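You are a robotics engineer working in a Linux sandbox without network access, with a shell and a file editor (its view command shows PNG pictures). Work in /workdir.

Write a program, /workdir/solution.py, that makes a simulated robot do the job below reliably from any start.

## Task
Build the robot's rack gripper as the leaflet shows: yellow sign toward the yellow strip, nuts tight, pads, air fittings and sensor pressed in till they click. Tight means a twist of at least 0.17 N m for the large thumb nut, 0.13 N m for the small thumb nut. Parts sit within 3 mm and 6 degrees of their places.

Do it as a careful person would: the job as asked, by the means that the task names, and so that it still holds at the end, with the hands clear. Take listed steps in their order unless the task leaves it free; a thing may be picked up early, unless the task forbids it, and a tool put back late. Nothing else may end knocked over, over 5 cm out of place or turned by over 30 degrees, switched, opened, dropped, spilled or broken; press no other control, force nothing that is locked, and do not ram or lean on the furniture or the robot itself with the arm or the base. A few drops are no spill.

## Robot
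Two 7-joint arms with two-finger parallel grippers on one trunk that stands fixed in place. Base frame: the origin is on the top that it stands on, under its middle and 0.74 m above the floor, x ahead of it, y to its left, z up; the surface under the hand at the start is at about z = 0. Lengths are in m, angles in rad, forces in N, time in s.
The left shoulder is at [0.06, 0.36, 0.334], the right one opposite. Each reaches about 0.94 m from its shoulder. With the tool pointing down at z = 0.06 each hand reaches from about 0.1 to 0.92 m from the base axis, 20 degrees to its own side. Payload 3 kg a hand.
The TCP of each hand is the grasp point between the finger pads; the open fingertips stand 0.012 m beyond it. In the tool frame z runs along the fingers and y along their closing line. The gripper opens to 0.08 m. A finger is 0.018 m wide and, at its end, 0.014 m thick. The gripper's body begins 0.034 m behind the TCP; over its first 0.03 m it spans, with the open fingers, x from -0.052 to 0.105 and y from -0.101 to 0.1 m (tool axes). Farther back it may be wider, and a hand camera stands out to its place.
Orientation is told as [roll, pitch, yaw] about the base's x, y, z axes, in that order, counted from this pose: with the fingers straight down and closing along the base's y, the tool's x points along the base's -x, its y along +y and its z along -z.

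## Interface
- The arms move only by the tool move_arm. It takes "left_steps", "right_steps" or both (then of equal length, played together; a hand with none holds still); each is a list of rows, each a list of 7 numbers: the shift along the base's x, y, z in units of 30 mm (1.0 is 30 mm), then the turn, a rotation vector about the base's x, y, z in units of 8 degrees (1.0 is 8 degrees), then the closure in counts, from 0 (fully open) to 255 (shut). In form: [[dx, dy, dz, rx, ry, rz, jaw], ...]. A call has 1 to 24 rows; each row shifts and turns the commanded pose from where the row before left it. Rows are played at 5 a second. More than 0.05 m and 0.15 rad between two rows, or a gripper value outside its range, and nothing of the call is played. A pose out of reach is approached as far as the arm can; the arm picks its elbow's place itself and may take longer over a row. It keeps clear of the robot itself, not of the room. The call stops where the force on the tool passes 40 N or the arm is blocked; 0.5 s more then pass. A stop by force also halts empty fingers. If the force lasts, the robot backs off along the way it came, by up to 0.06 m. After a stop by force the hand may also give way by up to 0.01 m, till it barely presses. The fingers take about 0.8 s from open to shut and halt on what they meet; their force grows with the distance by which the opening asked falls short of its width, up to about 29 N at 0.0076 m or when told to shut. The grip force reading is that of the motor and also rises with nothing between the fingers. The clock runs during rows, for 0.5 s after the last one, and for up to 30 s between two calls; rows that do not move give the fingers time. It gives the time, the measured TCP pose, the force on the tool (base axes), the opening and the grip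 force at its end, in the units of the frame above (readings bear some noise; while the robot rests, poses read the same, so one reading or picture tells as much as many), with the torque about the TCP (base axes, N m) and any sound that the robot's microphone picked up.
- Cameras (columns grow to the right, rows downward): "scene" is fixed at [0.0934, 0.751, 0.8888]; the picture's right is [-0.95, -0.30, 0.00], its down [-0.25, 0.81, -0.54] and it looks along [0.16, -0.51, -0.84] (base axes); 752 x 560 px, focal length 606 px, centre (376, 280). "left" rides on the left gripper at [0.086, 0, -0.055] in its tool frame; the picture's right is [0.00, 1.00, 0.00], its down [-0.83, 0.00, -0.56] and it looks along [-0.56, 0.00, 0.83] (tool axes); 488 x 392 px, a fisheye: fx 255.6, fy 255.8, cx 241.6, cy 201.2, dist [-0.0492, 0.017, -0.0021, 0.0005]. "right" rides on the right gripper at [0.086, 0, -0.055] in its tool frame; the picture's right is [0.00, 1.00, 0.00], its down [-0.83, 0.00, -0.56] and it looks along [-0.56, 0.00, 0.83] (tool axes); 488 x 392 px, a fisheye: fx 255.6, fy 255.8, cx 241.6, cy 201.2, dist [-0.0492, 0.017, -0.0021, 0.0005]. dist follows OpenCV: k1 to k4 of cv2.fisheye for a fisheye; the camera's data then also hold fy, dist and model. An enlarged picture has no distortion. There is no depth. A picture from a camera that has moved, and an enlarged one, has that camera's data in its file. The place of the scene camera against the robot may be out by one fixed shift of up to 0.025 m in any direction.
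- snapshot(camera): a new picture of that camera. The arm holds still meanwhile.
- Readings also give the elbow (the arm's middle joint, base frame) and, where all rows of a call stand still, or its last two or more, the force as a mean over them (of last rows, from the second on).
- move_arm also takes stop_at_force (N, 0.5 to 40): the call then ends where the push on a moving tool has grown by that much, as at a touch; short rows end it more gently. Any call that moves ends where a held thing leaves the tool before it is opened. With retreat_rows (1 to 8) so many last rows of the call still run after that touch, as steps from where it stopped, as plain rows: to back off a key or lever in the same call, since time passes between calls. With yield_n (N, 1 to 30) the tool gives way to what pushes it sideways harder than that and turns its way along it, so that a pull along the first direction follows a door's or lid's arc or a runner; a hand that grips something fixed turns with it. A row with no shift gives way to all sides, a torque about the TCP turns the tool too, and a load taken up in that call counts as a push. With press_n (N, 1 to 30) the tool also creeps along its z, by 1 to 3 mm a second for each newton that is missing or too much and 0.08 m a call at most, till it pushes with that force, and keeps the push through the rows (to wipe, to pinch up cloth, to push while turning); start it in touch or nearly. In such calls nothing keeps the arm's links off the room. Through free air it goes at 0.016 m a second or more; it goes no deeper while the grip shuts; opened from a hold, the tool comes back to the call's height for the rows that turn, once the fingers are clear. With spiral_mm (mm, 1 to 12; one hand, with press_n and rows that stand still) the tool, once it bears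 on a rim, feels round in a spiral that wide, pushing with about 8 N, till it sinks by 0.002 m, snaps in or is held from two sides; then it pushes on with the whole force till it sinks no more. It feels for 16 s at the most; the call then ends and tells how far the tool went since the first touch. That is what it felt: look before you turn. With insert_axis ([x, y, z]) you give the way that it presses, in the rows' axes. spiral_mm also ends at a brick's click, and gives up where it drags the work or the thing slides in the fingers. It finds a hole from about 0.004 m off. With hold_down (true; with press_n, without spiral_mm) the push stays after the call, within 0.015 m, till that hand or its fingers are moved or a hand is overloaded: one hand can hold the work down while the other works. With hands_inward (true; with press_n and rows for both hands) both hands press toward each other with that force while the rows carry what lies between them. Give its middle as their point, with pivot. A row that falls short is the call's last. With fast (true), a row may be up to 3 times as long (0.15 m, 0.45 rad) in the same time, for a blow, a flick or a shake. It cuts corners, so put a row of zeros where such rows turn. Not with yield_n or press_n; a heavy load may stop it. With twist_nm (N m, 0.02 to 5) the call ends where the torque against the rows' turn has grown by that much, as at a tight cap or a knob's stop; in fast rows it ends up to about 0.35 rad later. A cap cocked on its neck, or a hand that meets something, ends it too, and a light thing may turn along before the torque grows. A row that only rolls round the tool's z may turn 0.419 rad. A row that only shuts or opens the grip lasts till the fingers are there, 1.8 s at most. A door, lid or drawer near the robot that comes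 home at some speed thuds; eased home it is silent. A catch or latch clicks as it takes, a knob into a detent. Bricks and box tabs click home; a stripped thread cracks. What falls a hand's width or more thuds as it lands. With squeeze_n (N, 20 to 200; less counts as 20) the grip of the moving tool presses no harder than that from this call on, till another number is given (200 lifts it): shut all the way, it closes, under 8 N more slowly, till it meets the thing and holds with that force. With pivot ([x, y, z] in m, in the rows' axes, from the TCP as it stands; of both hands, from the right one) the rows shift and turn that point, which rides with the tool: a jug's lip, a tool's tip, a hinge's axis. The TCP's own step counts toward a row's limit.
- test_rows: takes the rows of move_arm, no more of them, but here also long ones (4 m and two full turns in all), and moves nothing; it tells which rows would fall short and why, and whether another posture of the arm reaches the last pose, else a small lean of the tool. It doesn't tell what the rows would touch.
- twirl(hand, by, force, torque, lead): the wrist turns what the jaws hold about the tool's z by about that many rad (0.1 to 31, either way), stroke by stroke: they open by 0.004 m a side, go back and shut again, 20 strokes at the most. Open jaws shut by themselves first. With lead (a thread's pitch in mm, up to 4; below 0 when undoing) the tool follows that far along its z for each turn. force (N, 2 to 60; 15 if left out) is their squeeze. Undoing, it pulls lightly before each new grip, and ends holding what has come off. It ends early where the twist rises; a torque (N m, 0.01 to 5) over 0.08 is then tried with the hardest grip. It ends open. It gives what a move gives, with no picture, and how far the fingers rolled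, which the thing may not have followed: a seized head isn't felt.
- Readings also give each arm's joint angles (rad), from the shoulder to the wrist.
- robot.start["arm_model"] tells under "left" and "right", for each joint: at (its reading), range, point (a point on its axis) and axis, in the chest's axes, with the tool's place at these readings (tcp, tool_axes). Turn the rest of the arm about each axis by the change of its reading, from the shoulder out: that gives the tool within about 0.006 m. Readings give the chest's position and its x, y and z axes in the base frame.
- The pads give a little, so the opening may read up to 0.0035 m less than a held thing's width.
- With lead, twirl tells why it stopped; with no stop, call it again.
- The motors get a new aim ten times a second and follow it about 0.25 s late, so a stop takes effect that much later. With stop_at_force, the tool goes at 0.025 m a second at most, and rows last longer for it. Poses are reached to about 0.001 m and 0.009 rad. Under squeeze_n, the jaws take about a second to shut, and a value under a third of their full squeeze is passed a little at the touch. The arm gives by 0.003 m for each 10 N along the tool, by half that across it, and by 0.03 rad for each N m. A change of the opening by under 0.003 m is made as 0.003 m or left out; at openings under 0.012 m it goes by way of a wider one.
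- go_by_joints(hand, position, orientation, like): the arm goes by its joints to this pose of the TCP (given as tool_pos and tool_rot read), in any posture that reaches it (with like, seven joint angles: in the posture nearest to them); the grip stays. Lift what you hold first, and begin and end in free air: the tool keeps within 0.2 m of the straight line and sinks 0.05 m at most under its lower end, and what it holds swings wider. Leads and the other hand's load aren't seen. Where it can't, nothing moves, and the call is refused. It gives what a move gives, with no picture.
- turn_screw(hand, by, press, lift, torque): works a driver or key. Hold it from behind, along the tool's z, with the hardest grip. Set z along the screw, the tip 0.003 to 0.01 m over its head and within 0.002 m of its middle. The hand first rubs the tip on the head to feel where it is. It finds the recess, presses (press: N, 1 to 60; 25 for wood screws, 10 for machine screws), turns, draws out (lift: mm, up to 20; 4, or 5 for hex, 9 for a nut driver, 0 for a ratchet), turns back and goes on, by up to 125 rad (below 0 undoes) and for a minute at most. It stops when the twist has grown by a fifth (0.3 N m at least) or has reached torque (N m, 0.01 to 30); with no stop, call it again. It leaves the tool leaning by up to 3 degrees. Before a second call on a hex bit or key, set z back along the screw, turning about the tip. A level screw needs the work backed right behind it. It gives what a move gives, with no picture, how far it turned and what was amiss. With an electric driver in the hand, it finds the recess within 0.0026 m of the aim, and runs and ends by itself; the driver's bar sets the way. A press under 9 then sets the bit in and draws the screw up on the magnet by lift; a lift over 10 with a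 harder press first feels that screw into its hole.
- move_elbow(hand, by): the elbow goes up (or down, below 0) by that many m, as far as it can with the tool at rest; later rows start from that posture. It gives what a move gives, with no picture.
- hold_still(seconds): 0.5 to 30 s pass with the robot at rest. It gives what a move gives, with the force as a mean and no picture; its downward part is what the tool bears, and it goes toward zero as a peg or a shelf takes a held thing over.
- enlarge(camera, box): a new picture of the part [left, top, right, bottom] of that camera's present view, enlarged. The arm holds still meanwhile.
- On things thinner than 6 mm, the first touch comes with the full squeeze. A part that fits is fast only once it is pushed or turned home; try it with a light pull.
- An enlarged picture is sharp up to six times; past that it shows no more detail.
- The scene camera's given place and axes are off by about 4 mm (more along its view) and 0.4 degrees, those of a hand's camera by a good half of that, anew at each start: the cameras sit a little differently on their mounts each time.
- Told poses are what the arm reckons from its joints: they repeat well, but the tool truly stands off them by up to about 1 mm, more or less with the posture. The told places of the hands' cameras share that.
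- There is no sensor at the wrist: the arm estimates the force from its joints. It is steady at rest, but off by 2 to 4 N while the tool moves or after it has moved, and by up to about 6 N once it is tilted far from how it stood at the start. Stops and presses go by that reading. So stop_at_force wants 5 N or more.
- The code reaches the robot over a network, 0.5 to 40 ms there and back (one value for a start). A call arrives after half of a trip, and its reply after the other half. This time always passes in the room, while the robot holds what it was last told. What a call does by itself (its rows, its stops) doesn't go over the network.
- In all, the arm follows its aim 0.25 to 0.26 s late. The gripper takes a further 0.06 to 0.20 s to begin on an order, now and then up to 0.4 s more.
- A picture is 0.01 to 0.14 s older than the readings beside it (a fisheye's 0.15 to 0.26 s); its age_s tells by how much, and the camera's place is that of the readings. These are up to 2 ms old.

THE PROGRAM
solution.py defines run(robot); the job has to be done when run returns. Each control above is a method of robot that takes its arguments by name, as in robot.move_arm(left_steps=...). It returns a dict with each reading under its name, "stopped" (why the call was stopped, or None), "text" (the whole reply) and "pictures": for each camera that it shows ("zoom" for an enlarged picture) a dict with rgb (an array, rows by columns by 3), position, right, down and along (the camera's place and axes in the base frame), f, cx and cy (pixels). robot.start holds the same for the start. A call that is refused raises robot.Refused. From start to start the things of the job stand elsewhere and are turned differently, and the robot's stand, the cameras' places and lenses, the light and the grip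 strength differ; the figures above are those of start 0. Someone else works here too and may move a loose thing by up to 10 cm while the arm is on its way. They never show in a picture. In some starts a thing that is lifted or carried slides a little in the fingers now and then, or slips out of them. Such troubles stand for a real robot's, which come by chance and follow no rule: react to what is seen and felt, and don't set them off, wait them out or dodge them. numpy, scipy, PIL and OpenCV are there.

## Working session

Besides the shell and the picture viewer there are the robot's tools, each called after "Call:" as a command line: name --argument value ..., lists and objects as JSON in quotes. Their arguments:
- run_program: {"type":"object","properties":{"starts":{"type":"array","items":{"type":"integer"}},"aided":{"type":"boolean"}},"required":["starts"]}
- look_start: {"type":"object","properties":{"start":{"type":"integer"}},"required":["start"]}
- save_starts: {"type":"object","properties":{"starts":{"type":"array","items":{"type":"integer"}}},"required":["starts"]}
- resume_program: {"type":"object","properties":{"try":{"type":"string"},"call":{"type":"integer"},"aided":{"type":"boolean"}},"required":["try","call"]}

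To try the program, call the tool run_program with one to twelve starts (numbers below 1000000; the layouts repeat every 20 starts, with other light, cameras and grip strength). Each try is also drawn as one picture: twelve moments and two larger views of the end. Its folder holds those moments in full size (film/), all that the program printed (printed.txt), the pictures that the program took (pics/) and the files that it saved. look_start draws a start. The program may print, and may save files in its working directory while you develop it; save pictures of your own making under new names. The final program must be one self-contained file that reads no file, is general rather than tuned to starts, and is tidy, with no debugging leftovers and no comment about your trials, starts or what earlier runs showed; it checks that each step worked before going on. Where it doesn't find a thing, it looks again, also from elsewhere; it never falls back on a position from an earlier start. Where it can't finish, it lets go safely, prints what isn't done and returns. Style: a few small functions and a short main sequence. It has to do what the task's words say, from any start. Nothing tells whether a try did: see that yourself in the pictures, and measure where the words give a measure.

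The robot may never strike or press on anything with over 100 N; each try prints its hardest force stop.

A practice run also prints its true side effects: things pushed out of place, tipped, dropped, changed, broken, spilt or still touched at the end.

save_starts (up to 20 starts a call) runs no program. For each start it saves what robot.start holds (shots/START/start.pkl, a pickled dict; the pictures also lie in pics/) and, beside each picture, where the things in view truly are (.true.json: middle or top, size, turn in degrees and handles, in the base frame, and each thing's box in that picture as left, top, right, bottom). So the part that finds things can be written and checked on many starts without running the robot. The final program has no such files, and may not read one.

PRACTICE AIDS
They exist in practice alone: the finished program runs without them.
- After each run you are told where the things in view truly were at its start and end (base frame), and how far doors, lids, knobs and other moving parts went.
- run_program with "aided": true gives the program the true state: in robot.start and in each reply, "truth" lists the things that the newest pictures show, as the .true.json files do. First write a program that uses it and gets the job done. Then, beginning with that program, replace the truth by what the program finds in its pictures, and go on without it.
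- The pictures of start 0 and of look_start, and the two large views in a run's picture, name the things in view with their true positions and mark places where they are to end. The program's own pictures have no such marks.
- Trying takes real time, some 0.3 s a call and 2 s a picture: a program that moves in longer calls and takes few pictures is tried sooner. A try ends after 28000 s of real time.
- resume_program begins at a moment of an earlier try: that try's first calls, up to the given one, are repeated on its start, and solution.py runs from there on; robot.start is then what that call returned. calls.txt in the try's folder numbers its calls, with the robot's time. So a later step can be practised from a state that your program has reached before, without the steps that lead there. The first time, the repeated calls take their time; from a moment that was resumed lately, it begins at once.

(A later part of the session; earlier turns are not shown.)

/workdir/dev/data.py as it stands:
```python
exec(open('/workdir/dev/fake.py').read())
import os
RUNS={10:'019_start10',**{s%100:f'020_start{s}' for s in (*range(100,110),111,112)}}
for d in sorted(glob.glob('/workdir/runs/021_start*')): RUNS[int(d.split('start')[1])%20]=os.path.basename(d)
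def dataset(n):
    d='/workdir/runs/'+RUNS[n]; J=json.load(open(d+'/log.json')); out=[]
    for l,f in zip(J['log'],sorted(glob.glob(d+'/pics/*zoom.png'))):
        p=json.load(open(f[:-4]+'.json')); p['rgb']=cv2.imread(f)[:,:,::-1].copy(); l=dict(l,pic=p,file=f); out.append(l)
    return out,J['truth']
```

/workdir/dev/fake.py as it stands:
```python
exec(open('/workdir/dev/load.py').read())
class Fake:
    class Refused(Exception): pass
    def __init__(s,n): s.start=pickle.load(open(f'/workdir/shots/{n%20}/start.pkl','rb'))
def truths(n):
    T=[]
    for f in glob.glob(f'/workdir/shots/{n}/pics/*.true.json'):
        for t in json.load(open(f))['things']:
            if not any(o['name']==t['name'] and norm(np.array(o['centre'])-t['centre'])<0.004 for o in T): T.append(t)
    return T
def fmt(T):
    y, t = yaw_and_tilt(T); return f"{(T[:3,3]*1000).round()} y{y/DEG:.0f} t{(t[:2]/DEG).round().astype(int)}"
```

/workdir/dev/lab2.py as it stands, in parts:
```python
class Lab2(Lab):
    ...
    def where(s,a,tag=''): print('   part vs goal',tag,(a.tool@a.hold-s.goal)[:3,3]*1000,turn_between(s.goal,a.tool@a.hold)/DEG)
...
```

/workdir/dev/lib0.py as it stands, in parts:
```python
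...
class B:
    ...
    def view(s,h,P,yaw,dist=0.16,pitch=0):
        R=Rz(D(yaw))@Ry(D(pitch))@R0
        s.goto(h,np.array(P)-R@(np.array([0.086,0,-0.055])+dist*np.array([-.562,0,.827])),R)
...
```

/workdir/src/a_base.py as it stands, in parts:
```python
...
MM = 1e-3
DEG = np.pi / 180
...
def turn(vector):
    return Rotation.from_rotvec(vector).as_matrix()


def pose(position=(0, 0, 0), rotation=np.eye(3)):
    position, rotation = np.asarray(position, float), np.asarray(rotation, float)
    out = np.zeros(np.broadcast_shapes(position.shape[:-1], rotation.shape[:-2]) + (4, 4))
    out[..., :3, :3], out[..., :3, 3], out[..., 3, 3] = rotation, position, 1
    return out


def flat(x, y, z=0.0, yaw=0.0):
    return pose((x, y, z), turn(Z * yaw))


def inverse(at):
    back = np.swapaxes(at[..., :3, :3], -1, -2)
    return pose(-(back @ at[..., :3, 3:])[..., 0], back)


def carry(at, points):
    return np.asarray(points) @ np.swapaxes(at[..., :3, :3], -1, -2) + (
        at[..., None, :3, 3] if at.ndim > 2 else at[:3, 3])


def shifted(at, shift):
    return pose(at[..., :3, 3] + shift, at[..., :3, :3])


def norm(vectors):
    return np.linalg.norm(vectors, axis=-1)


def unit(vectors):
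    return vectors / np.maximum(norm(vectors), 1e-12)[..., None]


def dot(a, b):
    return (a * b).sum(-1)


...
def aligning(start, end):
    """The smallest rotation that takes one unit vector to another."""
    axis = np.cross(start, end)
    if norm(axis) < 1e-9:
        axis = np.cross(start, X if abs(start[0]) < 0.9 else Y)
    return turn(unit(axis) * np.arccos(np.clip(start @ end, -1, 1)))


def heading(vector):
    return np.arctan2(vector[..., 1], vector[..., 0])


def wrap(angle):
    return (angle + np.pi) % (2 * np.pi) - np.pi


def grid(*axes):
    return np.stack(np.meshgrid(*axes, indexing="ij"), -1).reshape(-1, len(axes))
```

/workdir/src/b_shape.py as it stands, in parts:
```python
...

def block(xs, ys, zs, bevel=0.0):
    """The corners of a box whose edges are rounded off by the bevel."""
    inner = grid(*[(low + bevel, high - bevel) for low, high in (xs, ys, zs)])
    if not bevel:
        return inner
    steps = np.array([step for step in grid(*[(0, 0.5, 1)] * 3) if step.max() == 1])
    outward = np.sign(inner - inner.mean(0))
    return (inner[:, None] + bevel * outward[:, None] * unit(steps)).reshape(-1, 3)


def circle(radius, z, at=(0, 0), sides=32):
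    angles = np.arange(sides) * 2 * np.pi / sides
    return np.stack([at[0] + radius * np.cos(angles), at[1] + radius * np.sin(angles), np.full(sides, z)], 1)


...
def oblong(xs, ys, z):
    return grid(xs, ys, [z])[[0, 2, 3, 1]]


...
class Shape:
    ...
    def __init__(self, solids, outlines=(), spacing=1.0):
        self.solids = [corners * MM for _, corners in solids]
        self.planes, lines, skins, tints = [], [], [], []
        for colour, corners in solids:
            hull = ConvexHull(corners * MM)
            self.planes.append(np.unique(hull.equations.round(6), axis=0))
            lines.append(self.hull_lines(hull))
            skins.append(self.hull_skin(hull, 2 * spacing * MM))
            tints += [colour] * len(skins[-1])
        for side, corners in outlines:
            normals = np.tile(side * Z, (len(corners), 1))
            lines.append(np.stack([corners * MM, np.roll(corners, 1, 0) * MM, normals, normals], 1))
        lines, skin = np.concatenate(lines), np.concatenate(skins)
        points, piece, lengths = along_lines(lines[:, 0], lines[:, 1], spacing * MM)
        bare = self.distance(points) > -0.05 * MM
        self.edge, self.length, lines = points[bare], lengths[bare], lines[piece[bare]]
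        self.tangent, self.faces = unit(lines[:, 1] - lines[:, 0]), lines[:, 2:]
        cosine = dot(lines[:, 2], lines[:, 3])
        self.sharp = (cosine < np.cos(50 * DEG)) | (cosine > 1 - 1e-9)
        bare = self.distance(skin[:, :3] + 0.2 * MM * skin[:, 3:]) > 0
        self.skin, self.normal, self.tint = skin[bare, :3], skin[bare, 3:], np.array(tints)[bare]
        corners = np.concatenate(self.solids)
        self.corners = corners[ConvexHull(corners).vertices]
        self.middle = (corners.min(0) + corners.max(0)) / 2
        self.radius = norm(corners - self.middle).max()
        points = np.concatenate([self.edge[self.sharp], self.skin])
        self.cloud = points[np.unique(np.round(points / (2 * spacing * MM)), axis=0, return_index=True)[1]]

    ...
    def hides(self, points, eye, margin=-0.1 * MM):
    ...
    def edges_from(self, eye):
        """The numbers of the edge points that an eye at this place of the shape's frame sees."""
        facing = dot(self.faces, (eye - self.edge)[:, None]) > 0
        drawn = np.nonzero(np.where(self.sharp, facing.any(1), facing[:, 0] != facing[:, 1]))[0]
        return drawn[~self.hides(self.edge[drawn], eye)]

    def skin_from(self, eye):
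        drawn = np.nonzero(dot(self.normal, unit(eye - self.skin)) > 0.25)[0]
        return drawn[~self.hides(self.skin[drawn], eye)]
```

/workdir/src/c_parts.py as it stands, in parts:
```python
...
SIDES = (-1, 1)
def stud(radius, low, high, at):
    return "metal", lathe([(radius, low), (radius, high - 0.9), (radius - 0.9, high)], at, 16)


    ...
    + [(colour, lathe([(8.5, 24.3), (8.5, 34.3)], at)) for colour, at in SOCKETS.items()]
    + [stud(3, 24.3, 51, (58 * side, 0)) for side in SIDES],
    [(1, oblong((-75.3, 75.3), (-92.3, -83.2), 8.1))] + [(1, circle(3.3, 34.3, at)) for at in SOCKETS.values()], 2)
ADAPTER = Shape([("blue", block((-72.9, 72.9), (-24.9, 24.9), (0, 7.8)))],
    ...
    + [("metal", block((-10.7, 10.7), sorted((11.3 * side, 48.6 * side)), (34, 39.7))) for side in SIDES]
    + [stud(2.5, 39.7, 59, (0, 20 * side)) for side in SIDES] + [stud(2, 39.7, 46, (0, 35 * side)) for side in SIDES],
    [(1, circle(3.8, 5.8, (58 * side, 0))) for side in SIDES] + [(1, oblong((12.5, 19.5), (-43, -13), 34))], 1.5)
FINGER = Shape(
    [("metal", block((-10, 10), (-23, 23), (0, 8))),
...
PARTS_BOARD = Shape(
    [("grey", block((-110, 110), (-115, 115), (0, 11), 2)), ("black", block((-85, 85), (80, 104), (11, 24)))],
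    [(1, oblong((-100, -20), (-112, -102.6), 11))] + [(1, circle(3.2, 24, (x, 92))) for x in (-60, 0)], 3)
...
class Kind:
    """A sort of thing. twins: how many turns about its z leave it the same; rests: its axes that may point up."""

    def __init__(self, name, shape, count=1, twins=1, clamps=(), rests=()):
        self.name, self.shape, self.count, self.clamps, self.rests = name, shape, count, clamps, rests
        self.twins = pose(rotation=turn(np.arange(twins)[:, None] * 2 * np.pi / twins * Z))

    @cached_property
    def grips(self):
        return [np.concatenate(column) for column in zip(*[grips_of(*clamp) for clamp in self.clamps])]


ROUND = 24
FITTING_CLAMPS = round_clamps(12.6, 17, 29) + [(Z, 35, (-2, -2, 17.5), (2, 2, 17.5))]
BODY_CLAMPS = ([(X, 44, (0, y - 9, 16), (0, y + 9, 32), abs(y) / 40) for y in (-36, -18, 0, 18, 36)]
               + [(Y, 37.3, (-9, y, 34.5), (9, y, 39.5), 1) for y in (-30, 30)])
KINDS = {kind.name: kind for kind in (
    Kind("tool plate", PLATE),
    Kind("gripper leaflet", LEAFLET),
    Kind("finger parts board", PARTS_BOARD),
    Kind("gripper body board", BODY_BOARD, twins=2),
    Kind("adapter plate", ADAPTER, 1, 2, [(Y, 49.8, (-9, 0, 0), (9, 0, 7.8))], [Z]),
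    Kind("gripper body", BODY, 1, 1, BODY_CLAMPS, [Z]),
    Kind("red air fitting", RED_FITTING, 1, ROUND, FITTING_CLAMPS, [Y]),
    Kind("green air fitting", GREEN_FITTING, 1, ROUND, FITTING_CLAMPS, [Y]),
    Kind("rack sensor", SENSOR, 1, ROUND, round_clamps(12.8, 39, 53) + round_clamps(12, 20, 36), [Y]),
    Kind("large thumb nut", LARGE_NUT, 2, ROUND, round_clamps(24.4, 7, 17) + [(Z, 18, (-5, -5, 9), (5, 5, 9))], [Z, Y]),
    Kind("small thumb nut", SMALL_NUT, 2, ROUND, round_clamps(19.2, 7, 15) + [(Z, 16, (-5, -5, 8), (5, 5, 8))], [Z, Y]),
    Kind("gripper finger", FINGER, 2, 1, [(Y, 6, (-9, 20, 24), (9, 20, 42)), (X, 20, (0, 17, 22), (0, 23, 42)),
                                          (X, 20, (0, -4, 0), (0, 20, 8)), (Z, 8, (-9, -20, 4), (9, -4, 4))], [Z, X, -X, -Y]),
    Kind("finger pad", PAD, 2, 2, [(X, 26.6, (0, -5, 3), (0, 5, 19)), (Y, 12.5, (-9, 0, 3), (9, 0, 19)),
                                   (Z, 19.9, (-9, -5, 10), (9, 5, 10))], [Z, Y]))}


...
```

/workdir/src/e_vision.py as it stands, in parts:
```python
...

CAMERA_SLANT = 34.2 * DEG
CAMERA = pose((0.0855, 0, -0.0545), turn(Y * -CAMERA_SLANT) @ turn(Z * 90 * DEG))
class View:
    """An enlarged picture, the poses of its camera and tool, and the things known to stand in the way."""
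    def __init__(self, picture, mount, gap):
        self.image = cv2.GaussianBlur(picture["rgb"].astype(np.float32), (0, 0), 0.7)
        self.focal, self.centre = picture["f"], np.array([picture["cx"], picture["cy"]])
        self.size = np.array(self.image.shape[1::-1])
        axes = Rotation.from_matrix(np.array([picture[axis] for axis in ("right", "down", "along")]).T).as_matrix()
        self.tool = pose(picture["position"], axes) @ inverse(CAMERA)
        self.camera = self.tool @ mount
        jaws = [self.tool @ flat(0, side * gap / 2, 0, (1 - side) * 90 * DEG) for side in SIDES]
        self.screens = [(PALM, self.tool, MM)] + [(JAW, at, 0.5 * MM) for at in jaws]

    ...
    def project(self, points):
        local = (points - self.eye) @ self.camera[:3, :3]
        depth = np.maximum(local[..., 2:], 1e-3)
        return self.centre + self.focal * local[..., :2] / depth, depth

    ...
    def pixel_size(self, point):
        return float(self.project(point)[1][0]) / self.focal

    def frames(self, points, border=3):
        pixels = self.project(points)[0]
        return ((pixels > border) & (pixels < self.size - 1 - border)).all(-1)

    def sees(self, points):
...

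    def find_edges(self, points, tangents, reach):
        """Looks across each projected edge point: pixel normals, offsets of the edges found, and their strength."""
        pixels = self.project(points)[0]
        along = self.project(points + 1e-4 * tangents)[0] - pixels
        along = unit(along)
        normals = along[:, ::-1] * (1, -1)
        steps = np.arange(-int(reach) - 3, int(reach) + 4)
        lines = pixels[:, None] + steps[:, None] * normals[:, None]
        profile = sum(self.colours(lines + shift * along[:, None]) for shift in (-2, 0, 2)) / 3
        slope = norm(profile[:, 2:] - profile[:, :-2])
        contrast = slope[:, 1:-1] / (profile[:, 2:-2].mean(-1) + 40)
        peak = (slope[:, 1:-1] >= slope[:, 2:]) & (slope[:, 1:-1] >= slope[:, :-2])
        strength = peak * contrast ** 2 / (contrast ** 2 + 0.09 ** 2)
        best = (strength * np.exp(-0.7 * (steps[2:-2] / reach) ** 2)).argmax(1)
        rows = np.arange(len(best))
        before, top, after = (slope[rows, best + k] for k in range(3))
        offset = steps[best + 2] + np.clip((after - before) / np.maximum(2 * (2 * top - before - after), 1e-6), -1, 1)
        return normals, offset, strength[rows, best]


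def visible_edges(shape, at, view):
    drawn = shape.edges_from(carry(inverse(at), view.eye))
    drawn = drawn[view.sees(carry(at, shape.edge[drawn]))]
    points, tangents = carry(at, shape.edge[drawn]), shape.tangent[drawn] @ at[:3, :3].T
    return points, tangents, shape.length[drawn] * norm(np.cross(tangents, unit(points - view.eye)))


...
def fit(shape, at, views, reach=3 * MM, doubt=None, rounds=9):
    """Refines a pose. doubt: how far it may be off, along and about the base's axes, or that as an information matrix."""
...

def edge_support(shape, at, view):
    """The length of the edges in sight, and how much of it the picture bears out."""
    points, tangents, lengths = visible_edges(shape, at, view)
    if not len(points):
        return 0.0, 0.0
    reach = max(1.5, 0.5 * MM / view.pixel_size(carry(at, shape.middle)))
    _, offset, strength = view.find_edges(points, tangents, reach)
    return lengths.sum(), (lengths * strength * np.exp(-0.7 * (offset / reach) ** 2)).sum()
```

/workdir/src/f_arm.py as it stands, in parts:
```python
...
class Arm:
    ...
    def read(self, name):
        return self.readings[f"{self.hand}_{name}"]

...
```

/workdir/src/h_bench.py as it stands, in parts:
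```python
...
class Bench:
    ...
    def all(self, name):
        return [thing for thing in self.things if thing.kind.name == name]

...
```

```bash
cd /workdir; export OPENBLAS_NUM_THREADS=1; python3 - <<'E'
import re
p='src/b_shape.py'; s=open(p).read()
s=s.replace('''        self.skin, self.normal, self.tint = skin[bare, :3], skin[bare, 3:], np.array(tints)[bare]
''','''        self.skin, self.normal, self.tint = skin[bare, :3], skin[bare, 3:], np.array(tints)[bare]
        self.patch = 4 * spacing ** 2 * MM / 4
''')
s=s.replace('''            tints += [colour] * len(skins[-1])''','''            tints += [TINTS.index(colour) if colour in TINTS else -1] * len(skins[-1])''')
s=s.replace('''    def skin_from(self, eye):
        drawn = np.nonzero(dot(self.normal, unit(eye - self.skin)) > 0.25)[0]
        return drawn[~self.hides(self.skin[drawn], eye)]''','''    def tinted_from(self, eye):
        """The numbers of the coloured points that the eye sees."""
        drawn = np.nonzero((self.tint >= 0) & (dot(self.normal, unit(eye - self.skin)) > 0.25))[0]
        return drawn[~self.hides(self.skin[drawn], eye)]

    @lru_cache(maxsize=None)
    def sketch(self, direction):
        """A fair sample of what is seen from a direction: points, tangents, tints (-1 on edges) and their weight."""
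        toward = unit(np.array(direction, float) + 1e-3)
        edges, skin = self.edges_from(self.middle + 0.3 * toward), self.tinted_from(self.middle + 0.3 * toward)
        weights = np.cumsum(np.concatenate([self.length[edges] * norm(np.cross(self.tangent[edges], toward)),
                                            self.patch * self.normal[skin] @ toward]))
        chosen = np.searchsorted(weights, (np.arange(SKETCH) + 0.5) / SKETCH * weights[-1])
        table = np.vstack([np.column_stack([self.edge[edges], self.tangent[edges], np.full(len(edges), -1)]),
                           np.column_stack([self.skin[skin], self.normal[skin], self.tint[skin]])])[chosen]
        return np.column_stack([table, np.full(SKETCH, weights[-1] / SKETCH)])''')
s=s.replace('''def block(xs''','''HUES = {"red": (6, 10), "orange": (23, 9), "brass": (43, 13), "yellow": (48, 13), "green": (122, 28),
        "teal": (168, 20), "blue": (225, 25)}
TINTS = [*HUES, "black"]
SKETCH = 56


def block(xs''',1)
open(p,'w').write(s)

p='src/c_parts.py'; s=open(p).read()
s=s.replace('''    + [stud(3, 24.3, 51, (58 * side, 0)) for side in SIDES],
    [(1, oblong((-75.3, 75.3), (-92.3, -83.2), 8.1))] + [(1,''','''    + [stud(3, 24.3, 51, (58 * side, 0)) for side in SIDES] + [("yellow", block((-75.3, 75.3), (-92.3, -83.2), (7, 8.4)))],
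    [(1,''')
s=s.replace('''+ [stud(2, 39.7, 46, (0, 35 * side)) for side in SIDES],
    [(1, circle(3.8, 5.8, (58 * side, 0))) for side in SIDES] + [(1, oblong((12.5, 19.5), (-43, -13), 34))], 1.5)''','''+ [stud(2, 39.7, 46, (0, 35 * side)) for side in SIDES]
    + [("yellow", block((12.5, 19.5), (-43, -13), (33, 34.3)))],
    [(1, circle(3.8, 5.8, (58 * side, 0))) for side in SIDES], 1.5)''')
s=s.replace('''("black", block((-85, 85), (80, 104), (11, 24)))''','''("grey", block((-85, 85), (80, 104), (11, 24)))''')
s=s.replace('''    @cached_property
    def grips(self):''','''    def resting(self, up):
        """The pose with this axis upward, the middle over the origin and the lowest corner level with it."""
        at = pose(rotation=aligning(up, Z))
        return shifted(at, -np.append(carry(at, self.shape.middle)[:2], carry(at, self.shape.corners)[:, 2].min()))

    @cached_property
    def stances(self):
        """The ways in which it may lie: small things anyhow, large ones upright."""
        ups = [turn(Z * about) @ turn(X * -slope) @ Z for slope in np.arange(13 if self.small else 1) * 15 * DEG
               for about in np.arange(0, 360 / len(self.twins), 90 / max(round(6 * np.sin(slope)), 0.25)) * DEG]
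        yaws = pose(rotation=turn(np.arange(0, 360, 12 if self.small else 5)[:, None] * DEG * Z))
        return np.concatenate([yaws @ self.resting(up) for up in ups])

    @cached_property
    def grips(self):''')
s=s.replace('''        self.twins = pose(''','''        self.small, self.step = shape.radius < 40 * MM, max(3 * MM, shape.radius / 14)
        self.twins = pose(''')
open(p,'w').write(s)

p='src/e_vision.py'; s=open(p).read()
s=s.replace('''    def find_edges(self''','''    @cached_property
    def tints(self):
        """How much each pixel is of each tint, from 0 to 1."""
        hue, saturation, value = cv2.split(cv2.cvtColor(self.image, cv2.COLOR_RGB2HSV))
        vivid = np.clip((saturation - 0.28) / 0.12, 0, 1) * np.clip((value - 12) / 12, 0, 1)
        maps = [vivid * np.clip(2.5 - 2 * abs((hue - middle + 180) % 360 - 180) / width, 0, 1) for middle, width in HUES.values()]
        return np.array(maps + [(1 - vivid) * np.clip(4.5 - 7 * value / np.percentile(value, 75), 0, 1)])

    @cached_property
    def edges(self):
        """The strength of the edge at each pixel, from 0 to 1, and the heading of its normal."""
        slopes = sum(factor * cv2.Sobel(self.image, -1, *order) for factor, order in ((1, (1, 0)), (1j, (0, 1)))) / 4
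        contrast = norm(slopes) / (self.image.mean(-1) + 40)
        return contrast ** 2 / (contrast ** 2 + 0.12 ** 2), np.angle((slopes ** 2).sum(-1)) / 2

    def clues(self, slack):
        """Maps that speak for (up to 100) or against (-100) each tint and an edge of each heading, within slack pixels."""
        if slack not in self.clue_maps:
            strength, angle = self.edges
            disc = cv2.getStructuringElement(cv2.MORPH_ELLIPSE, (2 * slack + 1,) * 2)
            maps = [cv2.dilate(strength * (np.cos(2 * angle - way * np.pi / 4) > 0.75), disc) for way in range(8)]
            maps = np.array([cv2.GaussianBlur(layer, (0, 0), 0.6 * slack) for layer in (*self.tints, *maps)])
            self.clue_maps[slack] = np.pad((200 * maps - 100).astype(np.int8), ((0, 0), (BORDER,) * 2, (BORDER,) * 2))
        return self.clue_maps[slack]

    def find_edges(self''')
s=s.replace('''        self.camera = self.tool @ mount
''','''        self.camera, self.clue_maps = self.tool @ mount, {}
''')
s=s.replace('''CAMERA_SLANT = 34.2''','''BORDER = 200
CAMERA_SLANT = 34.2''')
s=s[:s.index('def edge_support')]+'''def evidence(shape, at, view):
    """How much of a shape's edges and colours is in sight, and how much of that the picture bears out."""
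    points, tangents, lengths = visible_edges(shape, at, view)
    if not len(points):
        return np.zeros(2)
    reach = max(1.5, 0.6 * MM / view.pixel_size(carry(at, shape.middle)))
    _, offset, strength = view.find_edges(points, tangents, reach)
    eye = carry(inverse(at), view.eye)
    skin = shape.tinted_from(eye)
    skin = skin[view.sees(carry(at, shape.skin[skin]))]
    columns, rows = np.round(view.project(carry(at, shape.skin[skin]))[0]).astype(int).T
    weights = np.concatenate([lengths, shape.patch * dot(shape.normal[skin], unit(eye - shape.skin[skin]))])
    found = np.concatenate([strength * np.exp(-0.7 * (offset / reach) ** 2), view.tints[shape.tint[skin], rows, columns]])
    return np.array([weights.sum(), weights @ found])


def rough_scores(kind, stances, places, view):
    """How well the picture agrees with a thing in each stance (rows) at each of some near places (columns)."""
    middle = places.mean(0)
    directions = np.round(7 * unit(view.eye - middle) @ stances[:, :3, :3]).astype(int)
    directions, which = np.unique(directions, axis=0, return_inverse=True)
    sketches = np.array([kind.shape.sketch(tuple(direction)) for direction in directions])[which.ravel()]
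    points = carry(stances, sketches[..., :3]) + middle
    pixels = view.project(points)[0]
    along = view.project(points + 1e-4 * sketches[..., 3:6] @ np.swapaxes(stances[:, :3, :3], 1, 2))[0] - pixels
    layer = np.where(sketches[..., 6] < 0, len(TINTS) + np.round(heading(along) * 8 / np.pi + 4) % 8, sketches[..., 6])
    clues = view.clues(int(max(1, round(0.6 * kind.step / view.pixel_size(middle)))))
    strides, lift = (1, clues.shape[2]), Z * kind.shape.middle[2] * 0.7
    firsts = (layer * clues[0].size + (np.round(pixels).clip(-BORDER, view.size + BORDER) + BORDER) @ strides).astype(np.int32)
    shifts = (np.round(view.project(places + lift)[0] - view.project(middle + lift)[0]) @ strides).astype(np.int32)
    total = np.zeros((len(stances), len(places)), np.int16)
    for first in firsts.T:
        total += clues.take(first[:, None] + shifts, mode="clip")
    return total * sketches[:, :1, 7] / 100


def best_of(values, count):
    return np.argsort(-values, kind="stable")[:count]


def apart(kind, one, other):
    """How far a thing's points lie between two poses, at most."""
    probes = kind.shape.middle + 0.6 * kind.shape.radius * np.array([X / 2, Y / 2, Z, -Z] if kind.small else [X, -X, Y])
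    return norm(carry(one @ kind.twins, probes) - carry(other, probes)).max(-1).min()


def guesses(kind, views, places, count):
    """The likeliest unlike poses of a thing whose foot is at one of the places."""
    cells = np.unique(np.floor(places[:, :2] / (12 * kind.step)), axis=0, return_inverse=True)[1].ravel()
    found, chosen = [], []
    for cell in np.unique(cells):
        stances, near = kind.stances, places[cells == cell]
        scores = rough_scores(kind, stances, near, views[0])
        stances, near = stances[best_of(scores.max(1), 400)], near[best_of(scores.max(0), 150)]
        scores = sum(rough_scores(kind, stances, near, view) for view in views)
        found += [(scores[row].max(), shifted(stances[row], near[scores[row].argmax()])) for row in best_of(scores.max(1), 60)]
    for score, at in sorted(found, key=lambda guess: -guess[0]):
        if len(chosen) < count and all(apart(kind, at, other) > 2.2 * kind.step for _, other in chosen):
            chosen.append((score, at))
    return chosen
'''
open(p,'w').write(s)
E
cat > dev/p1.py <<'E'
exec(open('/workdir/dev/data.py').read())
def draw(v,items,f=None):
    im=np.clip(v.image[:,:,::-1]*1.2,0,255).astype(np.uint8).copy()
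    for shape,at in items:
        for p in v.project(visible_edges(shape,at,v)[0])[0]: cv2.circle(im,tuple(np.round(p*16).astype(int)),8,(255,0,255),-1,cv2.LINE_AA,4)
    if f: cv2.imwrite(f,im)
    return im
if __name__=='__main__':
  for n in map(int,sys.argv[1:]):
    L,T=dataset(n); V=[View(l['pic'],CAMERA,l['gap']) for l in L[:4]]
    for name,z,vs in (('tool plate',0,[1]),('finger parts board',0,[0,1]),('gripper body board',0,[3]),('adapter plate',.018,[3]),('gripper body',.011,[3]),('gripper leaflet',0,[2])):
        k=KINDS[name]; t0=time.time(); res=[]
        for i in vs:
            v=V[i]; P=grid(np.arange(0.1,0.75,k.step),np.arange(-0.45,0.7,k.step),[z]); P=P[v.frames(P)]
            for s,at in guesses(k,[v],P,4):
                at=fit(k.shape,at,[v],1.2*k.step,(.02,.02,.001,.002,.002,.2)); e=evidence(k.shape,at,v); res.append((2*e[1]-e[0],e[1]/max(e[0],1e-9),s,at))
        res.sort(key=lambda r:-r[0]); t=[t for t in T if t['name']==name][0]; at=res[0][3]
        other=[r for r in res if apart(k,r[3],at)>0.02]
        print(n,f"{name:20s} {time.time()-t0:.1f}s d",((carry(at,k.shape.middle)-t['centre'])*1000).round(),round(wrap(heading(at[:,0])-t['yaw']*DEG)/DEG),np.array(res[0][:3]),np.array(other[0][:3]) if other else '')
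E
python3 dev/p1.py 0 3
```

```text
0 tool plate           2.6s d [ 4. -2.  1.] 0 [1.82 0.88 1.83] [-0.27  0.44  0.74]
0 finger parts board   1.5s d [ 5. -1.  4.] 0 [0.67 0.7  0.91] [-0.12  0.44  0.37]
0 gripper body board   0.7s d [ 0. -4. -1.] -180 [0.48 0.79 0.5 ] [0.16 0.7  0.2 ]
0 adapter plate        0.8s d [-1. -4. -2.] -180 [1.59 0.86 1.46] [1.03 0.73 1.12]
0 gripper body         2.0s d [-1. -4. -1.] 0 [0.87 0.87 0.93] [0.72 0.8  0.79]
0 gripper leaflet      0.7s d [21.  6.  0.] 1 [0.02 0.52 0.75] [-0.16  0.41  0.77]
3 tool plate           0.7s d [-0. -3. -3.] 0 [1.87 0.9  1.44] [0.23 0.55 0.65]
3 finger parts board   0.7s d [ 3. -1.  6.] -1 [0.41 0.67 0.92] [-0.22  0.36  0.39]
3 gripper body board   0.3s d [ 1. -3. -0.] -180 [0.2  0.62 0.37] [-0.26  0.35  0.18]
3 adapter plate        0.4s d [-3. -4. -1.] 0 [2.13 0.98 2.07] 
3 gripper body         0.6s d [-3. -3. -1.] 0 [0.92 0.88 0.85] [0.78 0.82 0.75]
3 gripper leaflet      0.4s d [ 5. -4. -1.] -1 [0.75 0.78 0.93] [0.16 0.57 0.71]
```

```bash
cd /workdir; export OPENBLAS_NUM_THREADS=1; (python3 dev/p1.py $(seq 0 9) > /tmp/a.txt &  python3 dev/p1.py $(seq 10 19) > /tmp/b.txt; wait); cat /tmp/a.txt /tmp/b.txt | sort -k2,4 -s | sed 's/  */ /g' | cut -c1-100 | awk '{$2="";print}' | paste - - | cut -c1-190
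python3 - <<'E'
__name__='x'; exec(open('/workdir/dev/p1.py').read())
ims=[]
for n in (0,5,14):
    L,T=dataset(n); V=[View(l['pic'],CAMERA,l['gap']) for l in L[:4]]
    for name,i in (('gripper leaflet',2),('gripper body board',3),('finger parts board',1)):
        t=[t for t in T if t['name']==name][0]; ims.append(draw(V[i],[(KINDS[name].shape,flat(*t['centre'][:2],0,t['yaw']*DEG))]))
cv2.imwrite('pics/m.png',np.vstack([np.hstack(ims[i:i+3]) for i in (0,3,6)]))
E
```

```text
5  plate 0.4s d [-0. -2. -0.] -180 [2.14 0.98 1.92]	17  plate 0.4s d [ 2. -4. 1.] 1 [2.15 0.98 1.94]
19  plate 0.4s d [-2. -2. -0.] 0 [2.11 0.97 2.01]	8  plate 0.5s d [ 1. 1. -3.] 0 [2.21 0.97 1.96]
1  plate 0.6s d [1. 1. 1.] 0 [2.09 0.97 1.96]	2  plate 0.6s d [-2. 2. -3.] 0 [1.38 0.79 1.06] [0.12 0.52 0.61]
3  plate 0.6s d [-3. -4. -1.] 0 [2.13 0.98 2.07]	4  plate 0.6s d [ 2. 1. -1.] 0 [2.11 0.97 1.97]
6  plate 0.6s d [ 0. -4. -1.] 0 [1.73 0.89 1.69]	7  plate 0.6s d [-0. -0. 1.] -180 [2.21 0.97 1.96]
9  plate 0.6s d [ 1. -0. -2.] -180 [2.03 0.93 1.67]	11  plate 0.6s d [-1. -1. -2.] 180 [2.19 0.96 1.92]
12  plate 0.6s d [-3. 2. 2.] 0 [2.11 0.97 1.96]	13  plate 0.6s d [-0. 0. -0.] 179 [2.16 0.95 1.85] [0.58 0.62 1.24]
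15  plate 0.6s d [-1. 1. 2.] 180 [2.12 0.98 2.03]	16  plate 0.6s d [-6. 1. -3.] 0 [2.09 0.97 1.97]
18  plate 0.6s d [-1. -3. -0.] -180 [2.17 0.96 1.9 ]	14  plate 0.7s d [ 3. 2. -0.] -2 [1.69 0.86 1.97] [1.22 0.76 1.4 ]
0  plate 0.8s d [-1. -4. -2.] -180 [1.59 0.86 1.46] [1.03 0.73 1.12]	10  plate 0.8s d [ 2. 2. -1.] 0 [2.08 0.96 1.92]
0  parts board 1.5s d [ 5. -1. 4.] 0 [0.67 0.7 0.91] [-0.12 0.44 0.37]	1  parts board 1.0s d [ 0. 0. -1.] 0 [0.83 0.8 1. ] [-0.19 0.4 0.43]
2  parts board 0.9s d [-0. -4. -1.] 0 [0.87 0.76 1.06] [-0.09 0.47 0.28]	3  parts board 0.9s d [ 3. -1. 6.] -1 [0.41 0.67 0.92] [-0.22 0.36 0.39]
4  parts board 1.0s d [ 1. -1. -1.] 0 [0.92 0.78 1.07] [0.09 0.55 0.36]	5  parts board 0.9s d [0. 2. 1.] 0 [0.68 0.71 0.88] [-0.31 0.37 0.36]
6  parts board 1.0s d [-1. -1. 2.] 0 [0.79 0.74 1.1 ] [-0.2 0.44 0.47]	7  parts board 0.9s d [ 0. 3. -1.] 0 [0.74 0.72 0.96] [-0.17 0.45 0.44]
8  parts board 0.9s d [ 2. -3. 5.] 0 [0.24 0.62 0.75] [0.03 0.52 0.41]	9  parts board 1.0s d [ 2. 1. -0.] 0 [0.8 0.74 0.9 ] [-0.14 0.46 0.46]
10  parts board 1.6s d [-2. -1. 4.] 0 [0.73 0.72 1.12] [-0.22 0.39 0.37]	11  parts board 1.0s d [ 1. -4. -0.] 0 [0.53 0.74 0.82] [0.01 0.51 0.56]
12  parts board 1.0s d [-1. -0. 2.] 0 [0.56 0.67 1.1 ] [-0.2 0.44 0.36]	13  parts board 1.0s d [ 0. 0. -2.] 0 [0.67 0.7 1.01] [-0.07 0.48 0.6 ]
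14  parts board 0.9s d [ 5. -1. 7.] 0 [0.56 0.69 1.09] [-0.05 0.46 0.43]	15  parts board 0.9s d [-2. 3. 2.] 0 [0.59 0.68 0.93] [0. 0.5 0.37]
16  parts board 1.0s d [2. 4. 1.] 0 [0.73 0.72 0.85] [-0.2 0.44 0.6 ]	17  parts board 0.8s d [ 3. 2. -1.] 0 [0.91 0.78 1.15] [-0.07 0.45 0.46]
18  parts board 1.0s d [ 3. -3. 6.] 0 [0.45 0.69 0.93] [-0.16 0.45 0.63]	19  parts board 0.7s d [-4. -3. 3.] -1 [0.36 0.61 1.1 ] [-0.06 0.47 0.5 ]
5  body 0.6s d [-1. -1. -0.] 0 [0.85 0.87 0.81] [0.68 0.79 0.69]	17  body 0.7s d [ 3. -5. 1.] 0 [0.9 0.88 0.95] [0.74 0.81 0.89]
19  body 0.7s d [-2. -2. -0.] 0 [0.76 0.83 0.84] [0.6 0.75 0.77]	2  body 0.8s d [-3. 1. -3.] 0 [0.85 0.86 0.92] [0.67 0.78 0.78]
3  body 0.8s d [-3. -3. -1.] 0 [0.92 0.88 0.85] [0.78 0.82 0.75]	1  body 0.9s d [0. 1. 1.] 1 [0.87 0.9 0.83] [0.71 0.81 0.8 ]
4  body 0.9s d [ 2. 3. -0.] 0 [0.89 0.87 0.78] [0.76 0.81 0.72]	6  body 0.9s d [ 0. -5. -0.] 0 [0.82 0.86 0.93] [0.65 0.78 0.87]
7  body 0.9s d [-1. 1. 2.] 0 [0.85 0.87 0.95] [0.69 0.8 0.89]	8  body 0.9s d [ 2. 1. -3.] 0 [0.77 0.83 0.98] [0.59 0.75 0.87]
9  body 0.9s d [ 1. 0. -2.] 0 [0.9 0.88 0.84] [0.78 0.83 0.73]	12  body 0.9s d [-4. 2. 2.] 0 [0.86 0.85 0.93] [0.68 0.78 0.87]
13  body 0.9s d [0. 0. 0.] 0 [0.89 0.88 0.83] [0.75 0.82 0.77]	14  body 0.9s d [ 2. 1. -1.] 1 [0.74 0.82 0.8 ] [0.08 0.53 0.68]
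15  body 0.9s d [-2. 2. 2.] 0 [0.91 0.87 0.96] [0.76 0.81 0.89]	16  body 0.9s d [-5. 1. -3.] 0 [0.89 0.89 0.95] [0.73 0.81 0.9 ]
18  body 0.9s d [-1. -3. 0.] -1 [0.71 0.81 0.76] [0.53 0.72 0.72]	11  body 1.0s d [-1. 0. -2.] 0 [0.8 0.83 0.95] [0.64 0.76 0.83]
10  body 2.0s d [ 1. 1. -1.] 1 [0.85 0.87 0.89] [0.69 0.81 0.84]	0  body 2.1s d [-1. -4. -1.] 0 [0.87 0.87 0.93] [0.72 0.8 0.79]
0  body board 0.7s d [ 0. -4. -1.] -180 [0.48 0.79 0.5 ] [0.16 0.7 0.2 ]	1  body board 0.4s d [6. 2. 2.] 180 [0.29 0.67 0.47] [-0.13 0.42 0.18]
2  body board 0.4s d [ 1. 2. -3.] 1 [0.3 0.68 0.48] [0.14 0.66 0.2 ]	3  body board 0.4s d [ 1. -3. -0.] -180 [0.2 0.62 0.37] [-0.26 0.35 0.18]
4  body board 0.4s d [3. 1. 1.] -180 [0.3 0.68 0.41] [0.09 0.6 0.16]	5  body board 0.4s d [ 4. -2. 1.] 0 [0.28 0.67 0.34] [0.1 0.61 0.21]
6  body board 0.4s d [ 1. -4. 0.] -180 [0.29 0.67 0.44] [0.11 0.63 0.2 ]	7  body board 0.4s d [1. 0. 3.] -180 [0.41 0.74 0.42] [-0.17 0.4 0.28]
8  body board 0.3s d [ 5. 2. -4.] -180 [0.28 0.67 0.47] [-0.08 0.45 0.36]	9  body board 0.4s d [ 5. -1. -1.] 0 [0.3 0.67 0.33] [0.04 0.6 0.08]
10  body board 0.7s d [3. 1. 1.] 180 [0.31 0.68 0.38] [0.05 0.56 0.18]	11  body board 0.4s d [-0. 0. -1.] 180 [0.32 0.69 0.38] [-0.08 0.37 0.16]
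12  body board 0.4s d [-1. 2. 4.] -179 [0.23 0.64 0.19] [-0. 0.5 0.17]	13  body board 0.4s d [ 4. -1. 2.] 0 [0.26 0.65 0.41] [0.1 0.61 0.21]
14  body board 0.4s d [-0. 4. -1.] -180 [0.21 0.63 0.32] [-0.12 0.36 0.17]	15  body board 0.4s d [4. 3. 2.] 180 [0.18 0.61 0.32] [-0.07 0.39 0.16]
16  body board 0.4s d [-4. 1. -2.] -180 [0.34 0.7 0.39] [-0.16 0.32 0.17]	17  body board 0.3s d [ 3. -5. 3.] 1 [0.39 0.73 0.36] [0.01 0.51 0.16]
18  body board 0.4s d [ 4. -2. 0.] 0 [0.23 0.64 0.35] [-0.22 0.37 0.21]	19  body board 0.3s d [3. 1. 1.] -180 [0.37 0.72 0.45] [0.04 0.56 0.14]
5  leaflet 0.4s d [ 2. 26. -3.] 0 [-0.02 0.49 0.62] [-0.22 0.39 0.71]	17  leaflet 0.4s d [17. 0. -1.] -3 [0.11 0.56 0.67] [-0.36 0.32 0.79]
19  leaflet 0.4s d [ 2. -0. -3.] -1 [0.9 0.81 0.97] [0.29 0.6 1.08]	2  leaflet 0.5s d [ 10. -6. -11.] 0 [0.54 0.74 0.79] [-0.27 0.37 0.67]
3  leaflet 0.5s d [ 5. -4. -1.] -1 [0.75 0.78 0.93] [0.16 0.57 0.71]	9  leaflet 0.5s d [ 8. -12. -0.] 0 [0.12 0.57 0.72] [-0.28 0.36 0.79]
12  leaflet 0.5s d [ 4. -0. 3.] 0 [0.54 0.92 0.85] [-0.07 0.46 0.8 ]	14  leaflet 0.5s d [ 6. -0. -1.] 0 [0.88 0.83 0.78] [-0.03 0.49 0.8 ]
16  leaflet 0.5s d [7. 2. 1.] 0 [0.7 0.93 0.62] [-0.03 0.48 0.49]	1  leaflet 0.6s d [14. -2. 1.] 1 [0.36 0.74 0.9 ] [-0.2 0.41 0.82]
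4  leaflet 0.6s d [ 5. 11. -3.] 0 [0.31 0.64 0.9 ] [0.27 0.63 1.14]	6  leaflet 0.6s d [ 4. -2. -0.] 0 [0.64 0.89 0.7 ] [-0.36 0.32 0.67]
7  leaflet 0.6s d [78. 55. -0.] 142 [-0.29 0.37 0.76] [-0.76 0.2 0.84]	8  leaflet 0.6s d [ 2. -6. -3.] 2 [0.15 0.55 0.79] [0.07 0.53 0.57]
11  leaflet 0.6s d [ 6. -0. 1.] 0 [0.61 0.95 0.87] [-0.14 0.43 0.84]	13  leaflet 0.6s d [10. 0. 2.] -2 [0.3 0.67 0.76] [-0.19 0.41 0.68]
15  leaflet 0.6s d [3. 1. 3.] 0 [0.6 0.95 0.86] [-0.33 0.36 0.65]	18  leaflet 0.6s d [ 5. -5. -1.] 0 [0.91 0.8 0.72] [-0.39 0.36 0.95]
10  leaflet 0.7s d [77. 5. 1.] -168 [-0.11 0.44 0.57] [-0.29 0.37 0.65]	0  leaflet 0.8s d [21. 6. 0.] 1 [0.02 0.52 0.75] [-0.16 0.41 0.77]
17  plate 0.8s d [ 2. 1. -2.] 0 [1.77 0.88 1.68] [-0.05 0.49 1. ]	19  plate 0.8s d [-4. -0. -2.] -1 [2.01 0.93 1.49] [0.06 0.51 0.8 ]
3  plate 0.9s d [-0. -3. -3.] 0 [1.87 0.9 1.44] [0.23 0.55 0.65]	8  plate 0.9s d [-1. -5. 0.] 0 [1.84 0.9 1.5 ] [-0.13 0.47 0.68]
11  plate 0.9s d [ 0. 0. -2.] 0 [2.05 0.93 1.74] [-0.13 0.47 0.67]	15  plate 0.9s d [-2. 1. 1.] 0 [1.92 0.9 1.87] [-0.24 0.45 0.71]
2  plate 1.0s d [ 1. -5. -3.] 0 [1.72 0.87 1.78] [-0.42 0.41 0.69]	4  plate 1.0s d [ 0. -1. -5.] 0 [1.92 0.9 1.88] [-0. 0.5 0.81]
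5  plate 1.0s d [-0. 1. -2.] 0 [1.75 0.87 1.63] [-0.3 0.44 0.6 ]	6  plate 1.0s d [-1. -1. 1.] 0 [1.76 0.88 1.71] [-0.16 0.47 0.89]
7  plate 1.0s d [-0. 2. -3.] 0 [1.95 0.91 1.83] [-0.22 0.45 0.67]	9  plate 1.0s d [ 2. -0. -2.] 0 [1.85 0.9 1.88] [-0.18 0.46 0.78]
12  plate 1.0s d [-1. 0. 1.] 1 [1.92 0.9 1.86] [-0.21 0.46 0.55]	13  plate 1.0s d [ 0. -2. -6.] 0 [1.84 0.89 1.44] [-0.47 0.4 0.8 ]
14  plate 1.0s d [ 1. 1. -1.] 0 [1.89 0.91 1.89] [-0.21 0.46 0.73]	16  plate 1.0s d [ 2. 1. -2.] 0 [1.63 0.85 1.56] [-0.3 0.44 0.67]
18  plate 1.0s d [ 1. -5. 0.] 0 [1.72 0.87 1.46] [-0.14 0.47 0.71]	1  plate 1.2s d [-1. 0. -2.] 0 [1.94 0.91 1.7 ] [-0.27 0.44 0.64]
0  plate 2.7s d [ 4. -2. 1.] 0 [1.82 0.88 1.83] [-0.27 0.44 0.74]	10  plate 2.8s d [-3. -2. 1.] -1 [1.74 0.87 1.67] [-0.1 0.48 0.86]
```

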